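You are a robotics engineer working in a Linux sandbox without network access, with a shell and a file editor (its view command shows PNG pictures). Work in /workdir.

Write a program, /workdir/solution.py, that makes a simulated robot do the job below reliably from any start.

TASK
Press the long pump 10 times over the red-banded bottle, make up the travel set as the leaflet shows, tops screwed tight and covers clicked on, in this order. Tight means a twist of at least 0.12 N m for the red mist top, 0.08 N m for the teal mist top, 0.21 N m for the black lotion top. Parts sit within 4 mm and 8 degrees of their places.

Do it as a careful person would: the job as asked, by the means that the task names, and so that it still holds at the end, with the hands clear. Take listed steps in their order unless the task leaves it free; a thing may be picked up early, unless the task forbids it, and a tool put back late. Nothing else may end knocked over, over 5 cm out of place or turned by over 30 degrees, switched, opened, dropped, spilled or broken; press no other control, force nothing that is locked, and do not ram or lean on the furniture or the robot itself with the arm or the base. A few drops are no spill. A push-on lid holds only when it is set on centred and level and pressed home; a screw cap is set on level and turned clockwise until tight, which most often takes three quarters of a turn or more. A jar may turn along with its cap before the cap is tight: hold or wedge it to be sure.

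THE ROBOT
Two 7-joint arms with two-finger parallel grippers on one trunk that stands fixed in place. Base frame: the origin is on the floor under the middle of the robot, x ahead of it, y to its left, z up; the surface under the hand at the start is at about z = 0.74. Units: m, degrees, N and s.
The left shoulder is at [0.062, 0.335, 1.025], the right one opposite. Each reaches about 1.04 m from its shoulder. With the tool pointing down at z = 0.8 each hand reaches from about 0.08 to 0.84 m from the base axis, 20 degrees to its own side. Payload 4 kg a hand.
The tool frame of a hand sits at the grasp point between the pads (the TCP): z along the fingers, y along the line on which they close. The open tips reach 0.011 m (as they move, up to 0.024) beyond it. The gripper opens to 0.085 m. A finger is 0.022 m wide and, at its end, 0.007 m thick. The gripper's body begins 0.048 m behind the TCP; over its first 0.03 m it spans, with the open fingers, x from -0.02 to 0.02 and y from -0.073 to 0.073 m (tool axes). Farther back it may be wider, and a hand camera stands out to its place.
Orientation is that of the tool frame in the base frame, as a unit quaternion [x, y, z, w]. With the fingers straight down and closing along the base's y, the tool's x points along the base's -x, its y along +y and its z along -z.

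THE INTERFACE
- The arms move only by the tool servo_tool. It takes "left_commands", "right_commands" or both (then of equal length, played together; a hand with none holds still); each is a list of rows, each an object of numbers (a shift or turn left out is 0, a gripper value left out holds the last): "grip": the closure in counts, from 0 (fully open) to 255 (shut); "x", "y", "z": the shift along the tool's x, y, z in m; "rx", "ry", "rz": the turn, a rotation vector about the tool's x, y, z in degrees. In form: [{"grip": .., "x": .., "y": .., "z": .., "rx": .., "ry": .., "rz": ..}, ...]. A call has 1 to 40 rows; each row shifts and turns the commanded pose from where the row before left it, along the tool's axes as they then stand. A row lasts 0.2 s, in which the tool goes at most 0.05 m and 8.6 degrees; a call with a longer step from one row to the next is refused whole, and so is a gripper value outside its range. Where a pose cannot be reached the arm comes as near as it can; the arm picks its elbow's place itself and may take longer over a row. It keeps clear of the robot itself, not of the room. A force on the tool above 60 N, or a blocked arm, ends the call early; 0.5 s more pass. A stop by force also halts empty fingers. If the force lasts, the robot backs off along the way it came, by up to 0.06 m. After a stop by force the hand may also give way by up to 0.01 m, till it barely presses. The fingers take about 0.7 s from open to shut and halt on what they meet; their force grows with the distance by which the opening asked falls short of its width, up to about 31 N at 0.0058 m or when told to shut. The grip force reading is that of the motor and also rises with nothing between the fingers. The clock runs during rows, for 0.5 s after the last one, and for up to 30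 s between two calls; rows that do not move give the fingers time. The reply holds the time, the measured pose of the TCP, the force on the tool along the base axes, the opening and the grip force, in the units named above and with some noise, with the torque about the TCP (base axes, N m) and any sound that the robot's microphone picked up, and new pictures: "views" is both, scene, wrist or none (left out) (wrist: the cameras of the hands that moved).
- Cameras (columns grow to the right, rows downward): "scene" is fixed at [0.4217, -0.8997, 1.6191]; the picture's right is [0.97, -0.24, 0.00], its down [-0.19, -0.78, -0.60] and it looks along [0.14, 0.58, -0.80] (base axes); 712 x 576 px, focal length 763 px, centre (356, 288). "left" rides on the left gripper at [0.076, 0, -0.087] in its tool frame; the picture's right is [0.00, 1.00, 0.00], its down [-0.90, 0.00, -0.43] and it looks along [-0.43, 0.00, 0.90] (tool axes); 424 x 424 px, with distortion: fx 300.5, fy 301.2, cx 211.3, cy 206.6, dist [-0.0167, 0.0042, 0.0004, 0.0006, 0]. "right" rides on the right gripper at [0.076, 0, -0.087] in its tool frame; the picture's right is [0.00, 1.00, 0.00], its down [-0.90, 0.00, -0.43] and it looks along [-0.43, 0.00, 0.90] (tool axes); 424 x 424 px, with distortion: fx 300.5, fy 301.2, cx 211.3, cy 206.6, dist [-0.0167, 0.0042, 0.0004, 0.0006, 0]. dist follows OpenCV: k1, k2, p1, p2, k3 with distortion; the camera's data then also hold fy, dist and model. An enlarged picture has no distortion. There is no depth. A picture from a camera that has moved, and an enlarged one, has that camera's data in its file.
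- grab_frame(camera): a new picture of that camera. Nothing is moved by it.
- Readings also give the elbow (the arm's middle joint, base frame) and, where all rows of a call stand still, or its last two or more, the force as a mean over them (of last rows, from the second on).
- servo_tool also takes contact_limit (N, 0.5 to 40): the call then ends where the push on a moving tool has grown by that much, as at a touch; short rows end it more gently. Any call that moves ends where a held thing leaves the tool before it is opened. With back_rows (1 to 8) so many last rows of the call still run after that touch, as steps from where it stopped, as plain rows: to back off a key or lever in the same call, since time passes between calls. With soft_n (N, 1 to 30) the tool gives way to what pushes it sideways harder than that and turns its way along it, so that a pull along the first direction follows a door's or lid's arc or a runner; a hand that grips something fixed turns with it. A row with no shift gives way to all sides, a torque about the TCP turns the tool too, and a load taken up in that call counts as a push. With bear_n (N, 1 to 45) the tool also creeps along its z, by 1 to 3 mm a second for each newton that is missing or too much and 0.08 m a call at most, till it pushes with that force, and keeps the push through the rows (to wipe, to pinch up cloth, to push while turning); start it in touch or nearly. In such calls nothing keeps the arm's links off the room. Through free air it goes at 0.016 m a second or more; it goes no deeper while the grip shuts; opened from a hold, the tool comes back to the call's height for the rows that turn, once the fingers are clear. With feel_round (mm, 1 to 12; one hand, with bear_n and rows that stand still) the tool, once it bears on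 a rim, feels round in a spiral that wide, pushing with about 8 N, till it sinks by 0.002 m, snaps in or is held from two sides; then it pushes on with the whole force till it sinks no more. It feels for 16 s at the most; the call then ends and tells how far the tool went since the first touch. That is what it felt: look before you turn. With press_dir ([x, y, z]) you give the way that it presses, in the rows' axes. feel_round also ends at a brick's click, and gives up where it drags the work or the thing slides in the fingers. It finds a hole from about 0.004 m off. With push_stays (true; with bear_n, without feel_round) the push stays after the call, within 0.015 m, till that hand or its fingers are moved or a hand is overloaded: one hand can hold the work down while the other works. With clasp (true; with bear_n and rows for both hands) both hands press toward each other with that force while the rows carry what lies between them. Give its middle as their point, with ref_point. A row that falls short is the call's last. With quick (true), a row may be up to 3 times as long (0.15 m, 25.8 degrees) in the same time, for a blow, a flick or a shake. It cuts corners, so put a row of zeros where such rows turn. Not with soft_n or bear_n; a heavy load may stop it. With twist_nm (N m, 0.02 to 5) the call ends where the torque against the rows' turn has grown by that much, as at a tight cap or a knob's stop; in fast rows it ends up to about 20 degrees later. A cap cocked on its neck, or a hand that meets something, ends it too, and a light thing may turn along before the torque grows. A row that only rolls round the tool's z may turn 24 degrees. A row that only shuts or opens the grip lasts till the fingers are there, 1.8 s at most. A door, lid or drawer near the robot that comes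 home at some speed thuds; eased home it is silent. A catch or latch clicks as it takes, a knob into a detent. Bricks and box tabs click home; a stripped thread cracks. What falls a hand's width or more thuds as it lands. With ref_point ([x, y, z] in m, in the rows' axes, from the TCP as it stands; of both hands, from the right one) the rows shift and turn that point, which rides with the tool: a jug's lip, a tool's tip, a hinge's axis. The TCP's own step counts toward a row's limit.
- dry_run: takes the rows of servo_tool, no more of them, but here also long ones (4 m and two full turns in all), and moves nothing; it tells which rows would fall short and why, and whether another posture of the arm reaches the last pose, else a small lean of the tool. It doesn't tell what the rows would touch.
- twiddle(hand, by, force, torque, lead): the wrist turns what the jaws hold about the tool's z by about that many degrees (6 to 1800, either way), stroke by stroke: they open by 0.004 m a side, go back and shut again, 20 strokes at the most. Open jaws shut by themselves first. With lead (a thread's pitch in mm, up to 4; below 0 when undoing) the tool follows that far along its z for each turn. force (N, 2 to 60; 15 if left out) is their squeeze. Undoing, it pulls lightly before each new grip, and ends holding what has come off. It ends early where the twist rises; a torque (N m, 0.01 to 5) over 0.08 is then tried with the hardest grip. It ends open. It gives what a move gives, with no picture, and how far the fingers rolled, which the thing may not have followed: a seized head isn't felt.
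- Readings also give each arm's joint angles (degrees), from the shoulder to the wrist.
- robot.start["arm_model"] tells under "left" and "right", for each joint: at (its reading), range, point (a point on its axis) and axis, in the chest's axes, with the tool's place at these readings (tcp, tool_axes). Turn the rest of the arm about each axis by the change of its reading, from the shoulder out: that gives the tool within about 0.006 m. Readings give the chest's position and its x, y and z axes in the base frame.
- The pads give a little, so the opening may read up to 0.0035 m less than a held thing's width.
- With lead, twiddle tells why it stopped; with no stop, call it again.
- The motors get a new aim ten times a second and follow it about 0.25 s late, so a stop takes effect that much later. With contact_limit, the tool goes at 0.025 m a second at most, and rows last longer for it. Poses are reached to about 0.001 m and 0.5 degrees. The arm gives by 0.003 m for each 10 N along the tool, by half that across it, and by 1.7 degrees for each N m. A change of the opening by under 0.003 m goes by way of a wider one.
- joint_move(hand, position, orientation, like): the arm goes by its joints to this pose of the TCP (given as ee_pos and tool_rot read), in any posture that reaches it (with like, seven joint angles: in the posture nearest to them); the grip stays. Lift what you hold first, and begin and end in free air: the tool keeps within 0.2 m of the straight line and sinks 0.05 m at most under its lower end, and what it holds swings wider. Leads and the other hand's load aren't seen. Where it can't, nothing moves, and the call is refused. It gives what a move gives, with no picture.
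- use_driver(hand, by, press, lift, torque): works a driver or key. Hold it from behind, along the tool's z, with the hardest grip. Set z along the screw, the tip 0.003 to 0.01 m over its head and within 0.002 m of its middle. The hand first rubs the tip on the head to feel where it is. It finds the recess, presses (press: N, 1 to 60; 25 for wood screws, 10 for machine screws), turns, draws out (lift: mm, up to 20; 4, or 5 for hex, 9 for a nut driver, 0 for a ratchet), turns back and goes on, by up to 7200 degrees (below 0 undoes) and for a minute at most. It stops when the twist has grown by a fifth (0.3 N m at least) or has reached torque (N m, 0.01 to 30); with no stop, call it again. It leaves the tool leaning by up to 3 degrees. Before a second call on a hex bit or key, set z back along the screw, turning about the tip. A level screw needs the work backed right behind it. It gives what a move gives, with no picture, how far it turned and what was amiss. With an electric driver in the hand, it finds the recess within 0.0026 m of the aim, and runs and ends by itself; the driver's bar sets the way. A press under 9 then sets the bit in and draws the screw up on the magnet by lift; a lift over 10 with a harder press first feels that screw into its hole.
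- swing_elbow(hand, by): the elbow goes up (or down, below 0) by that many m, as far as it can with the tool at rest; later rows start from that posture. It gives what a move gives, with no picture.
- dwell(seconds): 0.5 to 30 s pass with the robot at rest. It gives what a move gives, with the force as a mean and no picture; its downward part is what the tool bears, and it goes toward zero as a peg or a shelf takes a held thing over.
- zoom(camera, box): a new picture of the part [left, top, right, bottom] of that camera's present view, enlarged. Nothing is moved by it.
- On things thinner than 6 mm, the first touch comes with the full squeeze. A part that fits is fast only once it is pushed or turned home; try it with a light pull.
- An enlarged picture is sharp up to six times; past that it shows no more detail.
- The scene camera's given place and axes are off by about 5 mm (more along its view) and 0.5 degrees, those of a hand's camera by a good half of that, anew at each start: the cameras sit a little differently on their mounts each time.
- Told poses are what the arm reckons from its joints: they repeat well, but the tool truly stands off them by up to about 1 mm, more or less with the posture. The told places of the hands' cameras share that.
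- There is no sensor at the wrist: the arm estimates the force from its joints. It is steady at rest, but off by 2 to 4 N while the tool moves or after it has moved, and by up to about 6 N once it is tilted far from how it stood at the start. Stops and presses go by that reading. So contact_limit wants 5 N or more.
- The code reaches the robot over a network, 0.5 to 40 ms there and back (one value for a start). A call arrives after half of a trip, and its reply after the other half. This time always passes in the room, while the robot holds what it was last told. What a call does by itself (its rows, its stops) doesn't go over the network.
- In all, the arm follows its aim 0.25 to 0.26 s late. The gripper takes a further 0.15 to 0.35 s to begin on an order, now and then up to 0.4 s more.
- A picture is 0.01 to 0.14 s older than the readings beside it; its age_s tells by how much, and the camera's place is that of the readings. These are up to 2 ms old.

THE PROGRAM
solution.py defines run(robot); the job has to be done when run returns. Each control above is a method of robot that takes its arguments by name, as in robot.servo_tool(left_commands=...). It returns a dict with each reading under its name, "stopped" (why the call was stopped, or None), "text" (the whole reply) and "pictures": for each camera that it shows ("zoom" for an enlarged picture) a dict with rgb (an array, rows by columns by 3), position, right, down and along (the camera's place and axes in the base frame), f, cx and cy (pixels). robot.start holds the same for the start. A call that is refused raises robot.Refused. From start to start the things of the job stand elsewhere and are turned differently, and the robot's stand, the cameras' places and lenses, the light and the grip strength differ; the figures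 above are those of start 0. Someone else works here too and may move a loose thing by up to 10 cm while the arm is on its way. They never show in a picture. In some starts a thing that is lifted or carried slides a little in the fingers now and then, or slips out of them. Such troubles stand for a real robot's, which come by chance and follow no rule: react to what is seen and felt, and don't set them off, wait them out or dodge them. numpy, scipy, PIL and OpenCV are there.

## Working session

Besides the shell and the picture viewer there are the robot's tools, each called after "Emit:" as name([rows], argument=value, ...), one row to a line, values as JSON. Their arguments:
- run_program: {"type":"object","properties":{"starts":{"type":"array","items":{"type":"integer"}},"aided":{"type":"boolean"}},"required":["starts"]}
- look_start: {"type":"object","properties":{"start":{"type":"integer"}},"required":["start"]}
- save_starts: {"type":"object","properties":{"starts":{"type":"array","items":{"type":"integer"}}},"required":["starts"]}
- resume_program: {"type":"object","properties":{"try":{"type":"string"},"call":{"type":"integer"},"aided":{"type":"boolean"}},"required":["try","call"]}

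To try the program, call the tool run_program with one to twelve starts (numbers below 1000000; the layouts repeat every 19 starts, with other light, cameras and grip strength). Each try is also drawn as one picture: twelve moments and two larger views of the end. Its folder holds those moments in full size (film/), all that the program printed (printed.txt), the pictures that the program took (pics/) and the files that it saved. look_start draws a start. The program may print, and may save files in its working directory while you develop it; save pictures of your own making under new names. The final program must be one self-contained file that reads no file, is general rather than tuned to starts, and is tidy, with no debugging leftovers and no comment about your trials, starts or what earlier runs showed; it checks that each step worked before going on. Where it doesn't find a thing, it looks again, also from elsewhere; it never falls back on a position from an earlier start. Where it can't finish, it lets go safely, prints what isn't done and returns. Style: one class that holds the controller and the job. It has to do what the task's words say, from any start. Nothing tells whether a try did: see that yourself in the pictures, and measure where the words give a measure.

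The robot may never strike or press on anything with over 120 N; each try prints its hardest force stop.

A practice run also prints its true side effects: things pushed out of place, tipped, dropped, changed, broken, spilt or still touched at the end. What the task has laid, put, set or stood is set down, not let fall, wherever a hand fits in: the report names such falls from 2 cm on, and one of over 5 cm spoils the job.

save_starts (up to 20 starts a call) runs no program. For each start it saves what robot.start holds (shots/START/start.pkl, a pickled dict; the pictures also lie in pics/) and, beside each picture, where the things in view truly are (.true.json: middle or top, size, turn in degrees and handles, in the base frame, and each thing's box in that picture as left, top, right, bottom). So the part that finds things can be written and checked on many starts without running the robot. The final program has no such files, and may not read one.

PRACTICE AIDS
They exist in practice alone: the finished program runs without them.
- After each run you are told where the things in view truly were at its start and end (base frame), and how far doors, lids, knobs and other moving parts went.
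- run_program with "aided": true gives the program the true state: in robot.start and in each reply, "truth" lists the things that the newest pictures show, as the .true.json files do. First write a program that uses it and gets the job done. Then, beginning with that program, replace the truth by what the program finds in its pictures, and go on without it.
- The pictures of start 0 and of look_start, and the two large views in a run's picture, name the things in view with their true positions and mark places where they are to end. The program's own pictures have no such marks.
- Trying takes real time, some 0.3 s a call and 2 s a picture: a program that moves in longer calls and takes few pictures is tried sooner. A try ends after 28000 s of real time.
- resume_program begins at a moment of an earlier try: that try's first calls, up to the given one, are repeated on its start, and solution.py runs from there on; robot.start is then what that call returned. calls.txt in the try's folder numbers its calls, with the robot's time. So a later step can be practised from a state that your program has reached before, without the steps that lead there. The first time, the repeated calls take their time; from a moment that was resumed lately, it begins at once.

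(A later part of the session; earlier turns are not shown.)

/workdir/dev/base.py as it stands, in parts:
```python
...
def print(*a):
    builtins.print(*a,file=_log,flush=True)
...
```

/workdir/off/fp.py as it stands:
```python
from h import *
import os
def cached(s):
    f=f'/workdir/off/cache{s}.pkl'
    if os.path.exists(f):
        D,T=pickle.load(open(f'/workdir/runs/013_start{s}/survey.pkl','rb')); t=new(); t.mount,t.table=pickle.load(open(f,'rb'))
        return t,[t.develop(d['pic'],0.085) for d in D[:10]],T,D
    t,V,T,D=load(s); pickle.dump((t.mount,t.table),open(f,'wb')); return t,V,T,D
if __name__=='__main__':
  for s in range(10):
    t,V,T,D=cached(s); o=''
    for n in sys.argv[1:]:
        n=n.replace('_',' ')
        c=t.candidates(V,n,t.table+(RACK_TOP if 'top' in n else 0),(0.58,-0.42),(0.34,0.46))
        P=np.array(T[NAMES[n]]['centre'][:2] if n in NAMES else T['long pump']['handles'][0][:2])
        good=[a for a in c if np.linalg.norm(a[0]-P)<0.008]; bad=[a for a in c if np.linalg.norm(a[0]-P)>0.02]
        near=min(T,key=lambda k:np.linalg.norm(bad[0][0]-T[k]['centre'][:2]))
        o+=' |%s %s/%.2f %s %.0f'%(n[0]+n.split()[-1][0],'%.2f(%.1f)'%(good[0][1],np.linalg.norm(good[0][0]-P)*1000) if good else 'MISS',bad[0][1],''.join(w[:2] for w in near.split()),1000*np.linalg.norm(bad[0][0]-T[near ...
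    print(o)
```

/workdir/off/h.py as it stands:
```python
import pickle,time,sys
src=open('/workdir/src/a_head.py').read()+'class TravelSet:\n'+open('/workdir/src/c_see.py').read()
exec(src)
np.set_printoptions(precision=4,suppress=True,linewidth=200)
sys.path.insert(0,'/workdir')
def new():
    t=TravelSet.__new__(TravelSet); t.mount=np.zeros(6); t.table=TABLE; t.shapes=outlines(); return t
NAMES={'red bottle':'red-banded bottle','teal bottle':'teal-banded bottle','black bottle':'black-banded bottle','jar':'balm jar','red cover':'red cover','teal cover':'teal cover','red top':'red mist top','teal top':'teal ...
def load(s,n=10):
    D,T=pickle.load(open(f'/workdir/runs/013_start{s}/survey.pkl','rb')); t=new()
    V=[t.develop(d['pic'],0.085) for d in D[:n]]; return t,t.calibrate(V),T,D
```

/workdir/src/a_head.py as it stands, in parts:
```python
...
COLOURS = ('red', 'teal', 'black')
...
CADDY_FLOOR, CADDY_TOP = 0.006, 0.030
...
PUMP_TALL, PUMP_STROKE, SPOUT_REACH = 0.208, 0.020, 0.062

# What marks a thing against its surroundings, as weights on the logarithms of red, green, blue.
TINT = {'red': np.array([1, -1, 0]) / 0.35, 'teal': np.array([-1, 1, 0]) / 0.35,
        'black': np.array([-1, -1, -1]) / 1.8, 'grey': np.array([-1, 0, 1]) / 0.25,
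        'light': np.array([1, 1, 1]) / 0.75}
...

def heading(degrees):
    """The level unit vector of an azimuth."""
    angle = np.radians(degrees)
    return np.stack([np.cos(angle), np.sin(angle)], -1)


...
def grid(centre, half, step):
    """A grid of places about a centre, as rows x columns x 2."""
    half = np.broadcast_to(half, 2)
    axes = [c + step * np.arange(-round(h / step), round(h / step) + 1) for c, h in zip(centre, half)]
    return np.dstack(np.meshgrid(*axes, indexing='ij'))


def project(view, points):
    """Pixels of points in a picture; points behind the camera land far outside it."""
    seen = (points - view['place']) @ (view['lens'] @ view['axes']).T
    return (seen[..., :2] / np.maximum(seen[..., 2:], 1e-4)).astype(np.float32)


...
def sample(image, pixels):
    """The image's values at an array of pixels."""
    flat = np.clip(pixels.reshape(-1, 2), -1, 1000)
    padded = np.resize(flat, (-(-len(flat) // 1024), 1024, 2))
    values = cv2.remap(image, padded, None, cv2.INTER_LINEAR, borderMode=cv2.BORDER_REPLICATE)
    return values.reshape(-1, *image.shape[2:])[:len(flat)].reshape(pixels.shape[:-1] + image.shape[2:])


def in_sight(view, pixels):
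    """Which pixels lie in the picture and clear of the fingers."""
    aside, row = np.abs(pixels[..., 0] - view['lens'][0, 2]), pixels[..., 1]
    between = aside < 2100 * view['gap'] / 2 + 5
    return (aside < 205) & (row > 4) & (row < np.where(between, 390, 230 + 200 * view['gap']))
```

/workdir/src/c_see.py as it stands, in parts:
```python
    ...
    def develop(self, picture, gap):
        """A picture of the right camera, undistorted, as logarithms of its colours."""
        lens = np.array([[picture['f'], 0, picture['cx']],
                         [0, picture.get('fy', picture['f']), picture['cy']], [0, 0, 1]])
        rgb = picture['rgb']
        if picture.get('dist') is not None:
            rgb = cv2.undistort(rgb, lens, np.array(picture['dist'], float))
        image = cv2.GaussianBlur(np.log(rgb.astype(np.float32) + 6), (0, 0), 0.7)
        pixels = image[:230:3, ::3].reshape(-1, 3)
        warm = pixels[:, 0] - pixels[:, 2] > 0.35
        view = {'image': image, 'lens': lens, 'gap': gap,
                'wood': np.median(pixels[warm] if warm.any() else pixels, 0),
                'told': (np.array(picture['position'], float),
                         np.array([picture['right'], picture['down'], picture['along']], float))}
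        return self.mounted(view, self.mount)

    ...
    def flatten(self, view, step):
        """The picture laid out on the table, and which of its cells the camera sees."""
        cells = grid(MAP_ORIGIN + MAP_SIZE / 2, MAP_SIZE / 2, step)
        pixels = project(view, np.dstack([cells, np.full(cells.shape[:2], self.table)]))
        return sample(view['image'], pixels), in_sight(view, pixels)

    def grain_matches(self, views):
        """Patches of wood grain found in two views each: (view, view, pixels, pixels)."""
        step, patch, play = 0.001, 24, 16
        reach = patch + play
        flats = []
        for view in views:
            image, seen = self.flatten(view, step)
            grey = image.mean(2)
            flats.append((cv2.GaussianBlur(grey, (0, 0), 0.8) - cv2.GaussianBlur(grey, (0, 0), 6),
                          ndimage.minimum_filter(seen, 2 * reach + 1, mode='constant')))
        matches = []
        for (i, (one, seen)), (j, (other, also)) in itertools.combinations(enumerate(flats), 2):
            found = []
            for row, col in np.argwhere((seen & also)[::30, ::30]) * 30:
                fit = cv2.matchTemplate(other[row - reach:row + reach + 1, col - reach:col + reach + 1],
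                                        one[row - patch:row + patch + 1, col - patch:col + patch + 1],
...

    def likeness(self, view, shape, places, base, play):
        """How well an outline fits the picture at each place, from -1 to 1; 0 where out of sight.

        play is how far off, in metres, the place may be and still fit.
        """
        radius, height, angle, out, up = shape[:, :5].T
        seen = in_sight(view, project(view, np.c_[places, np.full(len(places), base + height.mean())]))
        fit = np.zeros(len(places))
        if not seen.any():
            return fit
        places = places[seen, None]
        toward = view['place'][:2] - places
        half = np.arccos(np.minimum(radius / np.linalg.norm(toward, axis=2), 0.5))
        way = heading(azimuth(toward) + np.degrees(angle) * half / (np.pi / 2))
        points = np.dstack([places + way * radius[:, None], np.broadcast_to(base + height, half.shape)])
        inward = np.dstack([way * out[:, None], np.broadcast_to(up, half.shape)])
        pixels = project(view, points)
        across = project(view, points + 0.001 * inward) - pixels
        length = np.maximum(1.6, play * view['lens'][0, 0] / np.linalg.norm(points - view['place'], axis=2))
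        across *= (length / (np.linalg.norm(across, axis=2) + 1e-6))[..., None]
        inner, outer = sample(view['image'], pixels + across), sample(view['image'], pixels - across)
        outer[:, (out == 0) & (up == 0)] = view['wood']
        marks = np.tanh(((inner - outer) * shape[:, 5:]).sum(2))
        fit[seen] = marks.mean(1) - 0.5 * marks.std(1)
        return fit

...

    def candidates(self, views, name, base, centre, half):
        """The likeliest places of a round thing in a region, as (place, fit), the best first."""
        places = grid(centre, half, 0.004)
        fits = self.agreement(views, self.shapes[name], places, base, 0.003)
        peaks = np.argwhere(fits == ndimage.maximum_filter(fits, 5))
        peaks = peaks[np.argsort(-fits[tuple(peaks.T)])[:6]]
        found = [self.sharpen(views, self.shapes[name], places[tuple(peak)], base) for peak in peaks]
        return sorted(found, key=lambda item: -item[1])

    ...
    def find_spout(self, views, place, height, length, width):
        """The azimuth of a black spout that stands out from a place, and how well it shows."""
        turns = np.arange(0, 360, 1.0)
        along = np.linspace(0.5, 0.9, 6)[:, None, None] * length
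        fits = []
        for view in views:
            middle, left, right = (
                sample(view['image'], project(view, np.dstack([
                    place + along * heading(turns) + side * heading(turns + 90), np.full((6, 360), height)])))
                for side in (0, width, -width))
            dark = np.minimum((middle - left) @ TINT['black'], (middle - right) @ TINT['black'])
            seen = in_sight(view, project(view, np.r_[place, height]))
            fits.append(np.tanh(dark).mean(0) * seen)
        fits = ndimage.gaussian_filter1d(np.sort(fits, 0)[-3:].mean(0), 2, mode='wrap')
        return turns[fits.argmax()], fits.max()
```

```bash
cd /workdir && cat > off/col.py <<'E'
from fp import *
import collections
S=collections.defaultdict(list)
for s in range(10):
    t,V,T,D=cached(s)
    pts=[(n,np.array(T[NAMES[n]]['centre'][:2]),r,z) for n,r,z in [('red bottle',.0156,.045),('teal bottle',.0156,.045),('black bottle',.0156,.045),('jar',0,.043),('red cover',0,.028),('teal cover',0,.028),('red top',.011,.087),('teal top',.011,.087),('black top',.011,.087)]]
    pts+=[(n+' wall',np.array(T[NAMES[n]]['centre'][:2]),r,z) for n,r,z in [('red cover',.009,.012),('teal cover',.009,.012),('jar',.021,.012),('red bottle',.0156,.02),('teal bottle',.0156,.062)]]
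    pts+=[(n,np.array(T[n]['centre'][:2]),0.004,.029) for n in T if 'arcade b' in n]+[('pump',np.array(T['long pump']['handles'][0][:2]),0,.208)]
    for n,xy,r,z in pts:
        for v in V:
            d=v['place'][:2]-xy; P=np.r_[xy+r*d/np.linalg.norm(d),t.table+z]; u=project(v,P)
            if in_sight(v,u) and np.linalg.norm(d)>0.15:
                L=sample(v['image'],u[None])[0]-v['wood']; S[n].append([L[0]-L[1],L[1]-L[2],L.mean()])
for n,x in S.items(): print('%22s'%n,len(x),*[np.percentile(np.array(x)[:,k],[5,50,95]).round(2) for k in range(3)])
E
python3 off/col.py
```

```text
            red bottle 34 [0.61 0.85 1.04] [-0.05  0.03  0.14] [-1.2  -0.9  -0.63]
           teal bottle 36 [-1.2  -1.04 -0.59] [-0.27 -0.23 -0.08] [-0.89 -0.7  -0.55]
          black bottle 32 [-0.06 -0.01  0.04] [-0.14 -0.06  0.11] [-1.78 -1.37 -1.19]
                   jar 39 [-0.21 -0.19 -0.16] [-0.37 -0.34 -0.26] [-0.33  0.11  0.3 ]
             red cover 41 [0.77 0.82 0.88] [-0.15 -0.1  -0.03] [-0.65 -0.56 -0.39]
            teal cover 38 [-1.3  -1.11 -0.96] [-0.34 -0.31 -0.26] [-0.46 -0.35 -0.26]
               red top 40 [0.52 0.7  0.78] [-0.31 -0.23 -0.19] [-0.83 -0.7  -0.55]
              teal top 39 [-1.14 -1.05 -0.85] [-0.34 -0.31 -0.29] [-0.71 -0.58 -0.42]
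             black top 41 [-0.18 -0.14 -0.07] [-0.36 -0.29 -0.24] [-1.3  -1.16 -0.9 ]
        red cover wall 44 [0.17 0.23 0.29] [-0.17 -0.09 -0.01] [-0.74 -0.58 -0.29]
       teal cover wall 39 [-0.42 -0.33 -0.25] [-0.28 -0.22 -0.14] [-0.62 -0.51 -0.21]
              jar wall 39 [-0.16 -0.11 -0.06] [-0.28 -0.21 -0.15] [-0.96 -0.13  0.09]
       red bottle wall 35 [-0.1  -0.06 -0.01] [-0.22 -0.16 -0.06] [-0.3  -0.15 -0.02]
      teal bottle wall 33 [-0.21 -0.13 -0.08] [-0.31 -0.21 -0.1 ] [-0.52 -0.24  0.03]
    blue arcade button 30 [-0.87 -0.79 -0.65] [-1.01 -0.95 -0.91] [-0.5  -0.15 -0.05]
                  pump 23 [-0.2  -0.17 -0.12] [-0.33 -0.29 -0.25] [-1.34 -1.17 -0.78]
     red arcade button 18 [0.8  0.96 1.01] [-0.19 -0.17 -0.09] [-0.89 -0.23 -0.16]
  yellow arcade button 15 [-0.09  0.    0.01] [1.15 1.58 1.84] [-0.19 -0.06  0.11]
```

```bash
cd /workdir && python3 - <<'E'
s=open('src/a_head.py').read()
a=s.index("# What marks");b=s.index("def heading(")
s=s[:a]+'''# Colours are (red over green, green over blue, brightness) as logarithms, less those of the table.
# A tint gives the weights by which it stands out at an edge, then its lower and upper bounds.
TINTS = {'red': [(3, 0, 0), (0.35, -9, -9), (9, 0.5, 9)],
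         'teal': [(-3, 0, 0), (-9, -0.65, -9), (-0.48, 0.08, 9)],
         'black': [(0, 0, -1.7), (-0.4, -9, -9), (0.3, 9, -0.55)],
         'grey': [(-4, -4, 0), (-0.4, -0.65, -9), (0.0, -0.12, 9)],
         'light': [(0, 0, 4), (-9, -9, -9), (9, 9, 9)],
         'shade': [(0, 0, -2.5), (-9, -9, -9), (9, 9, 9)]}


def arc(tint, radius, height, first, last, count, inward=(-1, 0), alone=True):
    """Outline points on a level ring; angles count from the side that faces the camera.

    inward is the step in (radius, height) onto the tinted side; alone says that the tint
    does not go on beyond the edge.
    """
    return [[radius, height, angle, *inward, alone, *np.ravel(TINTS[tint])]
            for angle in np.linspace(first, last, count)]


def flanks(tint, radius, low, high, count):
    """Outline points on the two sides of an upright cylinder."""
    return [row for height in np.linspace(low, high, count)
            for row in arc(tint, radius, height, -90, 90, 2)]


def outlines():
    """The outline of each thing, with heights counted from the face that it stands on."""
    shapes = {
        'jar': arc('grey', 0.0205, 0.043, 95, 265, 14) + arc('grey', 0.021, 0.0405, -65, 65, 8, alone=False)
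        + arc('grey', 0.021, 0.0, -50, 50, 4, (0, 1)),
        'pump': arc('black', 0.0162, 0.144, -80, 80, 10) + flanks('black', 0.0162, 0.146, 0.157, 3)
        + arc('black', 0.013, PUMP_TALL, 110, 250, 8),
        'hole': arc('shade', 0.0164, CADDY_TOP, -170, 170, 20, alone=False),
        'big hole': arc('shade', 0.0219, CADDY_TOP, -170, 170, 20, alone=False),
        'neck': arc('light', 0.0105, 0.0787, -90, 90, 14, alone=False)
        + arc('light', 0.0093, 0.0797, -90, 90, 14, (1, 0), alone=False),
    }
    for tint in COLOURS:
        shapes[tint + ' bottle'] = (arc(tint, 0.0156, 0.0360, -60, 60, 10, (0, 1))
                                    + arc(tint, 0.0156, 0.0538, -60, 60, 10, (0, -1))
                                    + flanks(tint, 0.0156, 0.042, 0.048, 2))
        shapes[tint + ' top'] = arc(tint, 0.0111, 0.001, -80, 80, 10) + flanks(tint, 0.0111, 0.003, 0.012, 3)
    shapes['black top'] += arc('black', 0.0075, 0.035, 120, 240, 5)
    for tint in COLOURS[:2]:
        shapes[tint + ' top'] += arc(tint, 0.0059, 0.0388, 90, 270, 8)
        shapes[tint + ' cover'] = arc(tint, 0.0087, 0.028, -171, 171, 20)
    return {name: np.array(rows, float) for name, rows in shapes.items()}


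'''+s[b:]
open('src/a_head.py','w').write(s)
s=open('src/c_see.py').read()
s=s.replace('''        image = cv2.GaussianBlur(np.log(rgb.astype(np.float32) + 6), (0, 0), 0.7)
        pixels = image[:230:3, ::3].reshape(-1, 3)
        warm = pixels[:, 0] - pixels[:, 2] > 0.35
        view = {'image': image, 'lens': lens, 'gap': gap,
                'wood': np.median(pixels[warm] if warm.any() else pixels, 0),
''','''        image = cv2.GaussianBlur(np.log(rgb.astype(np.float32) + 6), (0, 0), 0.6)
        image = image @ np.float32([[1, 0, 1 / 3], [-1, 1, 1 / 3], [0, -1, 1 / 3]])
        pixels = image[:230:3, ::3].reshape(-1, 3)
        warm = pixels[:, 0] + pixels[:, 1] > 0.35
        view = {'image': image - np.median(pixels[warm] if warm.any() else pixels, 0),
                'lens': lens, 'gap': gap,
''').replace("undistorted, as logarithms of its colours","undistorted, in colours relative to the table's").replace("grey = image.mean(2)","grey = np.ascontiguousarray(image[..., 2])")
s=s.replace("radius, height, angle, out, up = shape[:, :5].T","radius, height, angle, out, up, alone = shape[:, :6].T\n        weights, lower, upper = np.split(shape[:, 6:].astype(np.float32), 3, 1)").replace("np.degrees(angle) * half","angle * half")
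a=s.index("        inner, outer = sample(");b=s.index("        fit[seen] = marks")
s=s[:a]+'''        inner, outer, beyond = (sample(view['image'], pixels + k * across) for k in (1, -1, -2.2))
        within, without = (np.clip(0.5 + np.minimum(colour - lower, upper - colour).min(2) / 0.2, 0, 1)
                           for colour in (inner, beyond))
        marks = np.tanh(((inner - outer) * weights).sum(2)) * within * (1 - alone * without)
'''+s[b:]
s=s.replace("dark = np.minimum((middle - left) @ TINT['black'], (middle - right) @ TINT['black'])","dark = 1.7 * (np.minimum(left, right) - middle)[..., 2]")
open('src/c_see.py','w').write(s)
E
python3 off/fp.py red_bottle teal_bottle black_bottle red_cover teal_cover jar;python3 off/fp.py red_top teal_top black_top pump
```

```text
 |rb 0.50(2.5)/0.22 blarbu 26 |tb 0.46(2.4)/0.10 remito 58 |bb 0.53(1.7)/0.23 blarbu 46 |rc 0.75(3.8)/0.33 blarbu 19 |tc 0.78(4.8)/0.46 tebo 3 |jj 0.70(1.1)/0.20 loputo 225
 |rb 0.43(0.6)/0.23 yearbu 30 |tb 0.46(1.2)/0.09 remito 30 |bb 0.71(0.7)/0.21 yearbu 54 |rc 0.83(1.1)/0.33 rearbu 60 |tc 0.89(1.4)/0.41 tebo 1 |jj 0.58(2.2)/0.19 trsele 179
 |rb 0.65(1.1)/0.19 rearbu 58 |tb 0.39(1.2)/0.10 remito 33 |bb 0.44(1.9)/0.23 rearbu 59 |rc 0.82(1.7)/0.50 rebo 3 |tc 0.84(3.6)/0.35 tebo 2 |jj 0.55(2.0)/0.17 blarbu 29
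 |rb 0.47(2.2)/0.23 yearbu 34 |tb 0.08(2.3)/0.11 remito 45 |bb 0.66(2.5)/0.31 teco 42 |rc 0.81(1.7)/0.37 blarbu 26 |tc 0.83(1.6)/0.30 remito 96 |jj 0.75(2.5)/0.21 lopu 162
 |rb 0.70(1.2)/0.19 blarbu 58 |tb 0.46(0.5)/0.12 loputo 44 |bb 0.76(1.7)/0.28 bllopu 82 |rc 0.76(1.8)/0.48 rebo 3 |tc 0.83(3.1)/0.46 tebo 2 |jj 0.72(1.5)/0.18 blarbu 20
 |rb 0.34(1.0)/0.25 blarbu 63 |tb 0.22(0.8)/0.07 teco 8 |bb 0.50(0.7)/0.22 blarbu 71 |rc 0.83(0.4)/0.40 blloto 37 |tc 0.91(1.0)/0.41 tebo 1 |jj 0.74(0.5)/0.19 lopu 226
 |rb 0.47(1.3)/0.18 yearbu 44 |tb 0.37(1.6)/0.12 remito 32 |bb 0.72(1.6)/0.25 yearbu 47 |rc 0.78(2.8)/0.34 blbo 160 |tc 0.86(2.2)/0.40 tebo 4 |jj 0.69(1.0)/0.20 blbo 145
 |rb 0.43(0.9)/0.21 blarbu 43 |tb 0.38(1.6)/0.09 remito 48 |bb 0.64(0.8)/0.21 yearbu 45 |rc 0.83(1.6)/0.34 blloto 71 |tc 0.88(1.9)/0.38 tebo 4 |jj 0.67(2.2)/0.20 lopu 201
 |rb 0.35(0.6)/0.19 yearbu 39 |tb 0.51(0.7)/0.11 remito 43 |bb 0.46(0.7)/0.22 teco 34 |rc 0.82(1.5)/0.36 blarbu 28 |tc 0.86(1.9)/0.45 tebo 6 |jj 0.71(1.0)/0.17 blarbu 21
 |rb 0.72(1.9)/0.20 blarbu 63 |tb 0.34(0.8)/0.10 remito 47 |bb 0.60(1.5)/0.28 blarbu 69 |rc 0.81(1.0)/0.48 rebo 4 |tc 0.92(1.0)/0.32 remito 126 |jj 0.75(1.6)/0.20 loputo 248
 |rt 0.92(2.6)/0.24 blarbu 49 |tt 0.94(2.6)/0.12 tebo 45 |bt 0.90(5.0)/0.28 teco 73 |pp 0.74(1.2)/0.09 rebo 72
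 |rt 0.87(1.0)/0.21 yearbu 37 |tt 0.95(0.7)/0.13 tebo 47 |bt 0.93(0.7)/0.24 yearbu 25 |pp 0.74(0.8)/0.08 rebo 143
 |rt 0.90(0.7)/0.23 teco 17 |tt 0.93(0.8)/0.13 tebo 55 |bt 0.94(2.1)/0.23 rearbu 68 |pp 0.80(1.4)/0.10 loputo 158
 |rt 0.85(3.7)/0.26 blarbu 46 |tt 0.92(3.4)/0.05 remito 126 |bt 0.88(2.4)/0.27 yearbu 24 |pp 0.63(3.2)/0.10 tebo 99
 |rt 0.95(1.4)/0.24 teco 19 |tt 0.95(0.9)/0.12 tebo 43 |bt 0.96(2.9)/0.19 loputo 248 |pp 0.75(1.7)/0.10 baca 166
 |rt 0.73(1.7)/0.22 blarbu 62 |tt 0.89(0.7)/0.09 tebo 37 |bt 0.62(0.8)/0.21 blarbu 81 |pp 0.90(0.5)/0.11 loputo 141
 |rt 0.89(1.3)/0.21 yearbu 44 |tt 0.93(1.7)/0.11 tebo 41 |bt 0.92(3.4)/0.27 yearbu 18 |pp 0.82(2.2)/0.10 baja 30
 |rt 0.84(0.3)/0.24 yearbu 35 |tt 0.93(1.1)/0.11 tebo 41 |bt 0.86(2.2)/0.20 yearbu 11 |pp 0.74(0.9)/0.12 rebo 182
 |rt 0.82(0.8)/0.23 blarbu 46 |tt 0.92(0.6)/0.13 baja 46 |bt 0.77(1.9)/0.26 yearbu 26 |pp 0.60(1.4)/0.08 rebo 190
 |rt 0.91(1.8)/0.24 blarbu 59 |tt 0.94(2.3)/0.11 tebo 40 |bt 0.94(1.0)/0.28 blarbu 74 |pp 0.82(0.7)/0.09 loputo 67
```

```bash
cd /workdir && python3 - <<'E'
s=open('src/c_see.py').read()
s=s.replace('''np.clip(0.5 + np.minimum(colour - lower, upper - colour).min(2) / 0.2, 0, 1)
                           for colour in (inner, beyond))''','''np.clip(np.minimum(colour - lower, upper - colour).min(2) / 0.15 + slack, 0, 1)
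                           for colour, slack in ((inner, 1), (beyond, 0.3)))''')
open('src/c_see.py','w').write(s)
s=open('src/a_head.py').read()
s=s.replace("(-0.48, 0.08, 9)","(-0.42, 0.05, 9)").replace("(9, 0.5, 9)","(9, 0.4, 9)").replace("(0.0, -0.12, 9)","(-0.06, -0.15, 9)").replace("(0.3, 9, -0.55)","(0.2, 9, -0.6)").replace("(-0.4, -9, -9)","(-0.3, -9, -9)")
s=s.replace("+ flanks(tint, 0.0156, 0.042, 0.048, 2))","+ flanks(tint, 0.0156, 0.042, 0.048, 2) + shapes['neck'][::3])")
open('src/a_head.py','w').write(s)
E
python3 off/fp.py red_bottle teal_bottle black_bottle red_cover teal_cover jar | cut -c1-200
```

```text
 |rb 0.51(2.4)/0.11 blarbu 62 |tb 0.46(2.2)/0.06 remito 59 |bb 0.49(1.6)/0.10 blarbu 34 |rc 0.79(3.4)/0.33 temito 215 |tc 0.77(6.3)/0.48 tebo 3 |jj 0.76(0.9)/0.24 blarbu 30
 |rb 0.47(0.6)/0.14 rearbu 29 |tb 0.49(0.9)/0.06 loputo 22 |bb 0.55(0.9)/0.12 yearbu 27 |rc 0.85(1.3)/0.34 rearbu 60 |tc 0.88(1.4)/0.46 tebo 4 |jj 0.61(2.0)/0.23 trsele 179
 |rb 0.46(1.6)/0.12 rearbu 64 |tb 0.43(1.3)/0.06 remito 28 |bb 0.44(2.2)/0.10 rearbu 58 |rc 0.84(2.1)/0.51 rebo 2 |tc 0.81(4.6)/0.43 tebo 4 |jj 0.63(2.1)/0.26 blarbu 28
 |rb 0.49(2.2)/0.12 yearbu 37 |tb 0.22(1.9)/0.05 loputo 60 |bb 0.49(2.6)/0.10 yearbu 31 |rc 0.84(1.8)/0.38 blarbu 29 |tc 0.82(0.9)/0.37 temito 206 |jj 0.80(2.5)/0.27 yearbu 67
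 |rb 0.57(1.1)/0.12 blarbu 59 |tb 0.50(0.6)/0.08 loputo 44 |bb 0.53(1.5)/0.12 bllopu 97 |rc 0.79(1.8)/0.49 rebo 3 |tc 0.80(4.4)/0.48 tebo 3 |jj 0.77(1.5)/0.24 blarbu 25
 |rb 0.41(1.2)/0.12 blarbu 68 |tb 0.33(0.8)/0.04 loputo 26 |bb 0.38(0.8)/0.08 blarbu 31 |rc 0.85(0.5)/0.40 blloto 36 |tc 0.90(0.9)/0.54 tebo 2 |jj 0.78(0.4)/0.22 blarbu 117
 |rb 0.46(1.1)/0.12 yearbu 32 |tb 0.41(1.6)/0.08 remito 29 |bb 0.51(1.5)/0.11 yearbu 32 |rc 0.82(2.7)/0.34 blbo 160 |tc 0.84(3.2)/0.40 tebo 3 |jj 0.77(1.2)/0.28 yearbu 59
 |rb 0.47(0.9)/0.09 rearbu 30 |tb 0.49(1.4)/0.06 temito 62 |bb 0.55(0.7)/0.10 yearbu 27 |rc 0.84(1.5)/0.34 blloto 71 |tc 0.88(2.5)/0.47 tebo 5 |jj 0.77(2.0)/0.24 rearbu 49
 |rb 0.43(0.6)/0.10 yearbu 30 |tb 0.44(0.8)/0.04 remito 42 |bb 0.48(0.8)/0.09 teco 27 |rc 0.84(1.4)/0.39 blarbu 27 |tc 0.85(2.8)/0.45 tebo 6 |jj 0.76(1.3)/0.23 yearbu 61
 |rb 0.48(2.3)/0.12 blarbu 67 |tb 0.45(0.9)/0.06 remito 42 |bb 0.53(1.3)/0.11 blarbu 71 |rc 0.84(0.9)/0.47 rebo 4 |tc 0.91(1.0)/0.32 tebo 4 |jj 0.79(1.4)/0.25 blarbu 116
```

```bash
cd /workdir && python3 - <<'E'
s=open('src/c_see.py').read()
s=s.replace("def likeness(self, view, shape, places, base, play):","def likeness(self, view, shape, places, base, play, tinted=True):")
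s=s.replace("play is how far off, in metres, the place may be and still fit.","play is how far off, in metres, the place may be and still fit.  Unless tinted, the\n        edges alone count, which places them more exactly.")
a=s.index("        inner, outer, beyond =");b=s.index("    def candidates(")
s=s[:a]+'''        inner, outer, beyond = (sample(view['image'], pixels + k * across) for k in (1, -1, -2.2))
        edges = ((inner - outer) * weights).sum(2)
        if tinted:
            within, without = (np.clip(np.minimum(colour - lower, upper - colour).min(2) / 0.15 + slack, 0, 1)
                               for colour, slack in ((inner, 1), (beyond, 0.3)))
            marks = np.tanh(edges) * within * (1 - alone * without)
            fit[seen] = marks.mean(1) - 0.5 * marks.std(1)
        else:
            fit[seen] = np.tanh(edges / 2).mean(1)
        return fit

    def agreement(self, views, shape, places, base, play, tinted=True):
        """The likeness at each place in the views that show it best."""
        fits = np.sort([self.likeness(view, shape, places.reshape(-1, 2), base, play, tinted)
                        for view in views], 0)
        return np.average(fits[-3:], 0, [1, 2, 2][-len(views):]).reshape(places.shape[:-1])

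    def sharpen(self, views, shape, place, base):
        """Home in on an outline near a place; gives the place and how well the outline fits."""
        for play, tinted in ((0.002, True), (0.001, False), (0.0005, False), (0.00025, False)):
            places = grid(place, 2 * play, play / 2)
            fits = self.agreement(views, shape, places, base, play, tinted)
            weights = np.maximum(fits - fits.max() + 0.02, 0) ** 2
            place = np.tensordot(weights, places, 2) / weights.sum()
        return place, float(self.agreement(views, shape, place[None], base, 0.0015)[0])

'''+s[b:]
open('src/c_see.py','w').write(s)
E
python3 off/fp.py red_bottle teal_bottle black_bottle red_cover teal_cover jar | sed 's/ [a-z]* [0-9]* |/ |/g'
cat > off/map.py <<'E'
from fp import *
from PIL import Image
ims=[]
for s in range(10):
    t,V,T,D=cached(s); yes=0;n=0
    for v in V:
        im,seen=t.flatten(v,0.005); w=(abs(im[...,0])<0.12)&(im[...,1]>-0.22)&(im[...,1]<0.35)&(im[...,2]>-0.9)
        yes=yes+(w&seen); n=n+seen
    o=np.dstack([np.where(n>0,255*(yes==0),60),255*yes/np.maximum(n,1),60*(n==0)]).astype(np.uint8)[::-1,::-1]
    ims.append(cv2.resize(o,None,fx=1.5,fy=1.5,interpolation=cv2.INTER_NEAREST))
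Image.fromarray(np.vstack([np.hstack(ims[:4]),np.hstack(ims[4:8]),np.hstack(ims[8:]+ims[:2])])).save('v/a.png')
E
python3 off/map.py
```

```text
 |rb 0.51(2.5)/0.12 |tb 0.46(2.2)/0.03 |bb 0.49(1.7)/0.10 |rc 0.77(3.4)/0.33 |tc 0.74(4.3)/0.44 |jj 0.75(1.3)/0.23 loputo 225
 |rb 0.47(0.7)/0.13 |tb 0.49(1.0)/0.05 |bb 0.54(0.9)/0.10 |rc 0.85(1.4)/0.33 |tc 0.86(2.2)/0.42 |jj 0.61(1.8)/0.22 trsele 179
 |rb 0.47(1.5)/0.12 |tb 0.43(1.2)/0.06 |bb 0.44(2.1)/0.10 |rc 0.84(1.9)/0.50 |tc 0.78(2.6)/0.39 |jj 0.63(2.0)/0.21 blarbu 27
 |rb 0.49(2.3)/0.12 |tb 0.22(2.2)/0.05 |bb 0.49(2.6)/0.09 |rc 0.83(1.7)/0.38 |tc 0.80(1.8)/0.37 |jj 0.80(2.5)/0.24 lopu 162
 |rb 0.56(1.2)/0.11 |tb 0.50(0.4)/0.07 |bb 0.52(1.3)/0.11 |rc 0.76(1.0)/0.48 |tc 0.77(2.1)/0.45 |jj 0.77(0.9)/0.20 bllopu 99
 |rb 0.41(1.1)/0.11 |tb 0.33(0.6)/0.04 |bb 0.38(0.8)/0.07 |rc 0.85(0.5)/0.39 |tc 0.90(1.1)/0.53 |jj 0.78(0.5)/0.22 lopu 226
 |rb 0.46(1.1)/0.10 |tb 0.41(1.7)/0.08 |bb 0.51(1.5)/0.11 |rc 0.80(2.5)/0.34 |tc 0.83(2.2)/0.38 |jj 0.77(1.3)/0.23 blbo 144
 |rb 0.47(0.9)/0.09 |tb 0.48(1.4)/0.05 |bb 0.55(0.7)/0.10 |rc 0.83(1.9)/0.35 |tc 0.88(2.5)/0.46 |jj 0.77(1.8)/0.22 lopu 201
 |rb 0.43(0.6)/0.09 |tb 0.44(0.8)/0.04 |bb 0.47(0.8)/0.08 |rc 0.84(2.0)/0.39 |tc 0.85(2.2)/0.42 |jj 0.75(0.9)/0.18 yearbu 61
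 |rb 0.47(2.0)/0.12 |tb 0.46(0.9)/0.05 |bb 0.53(1.4)/0.11 |rc 0.84(1.2)/0.47 |tc 0.90(1.1)/0.31 |jj 0.79(1.0)/0.22 loputo 248
```

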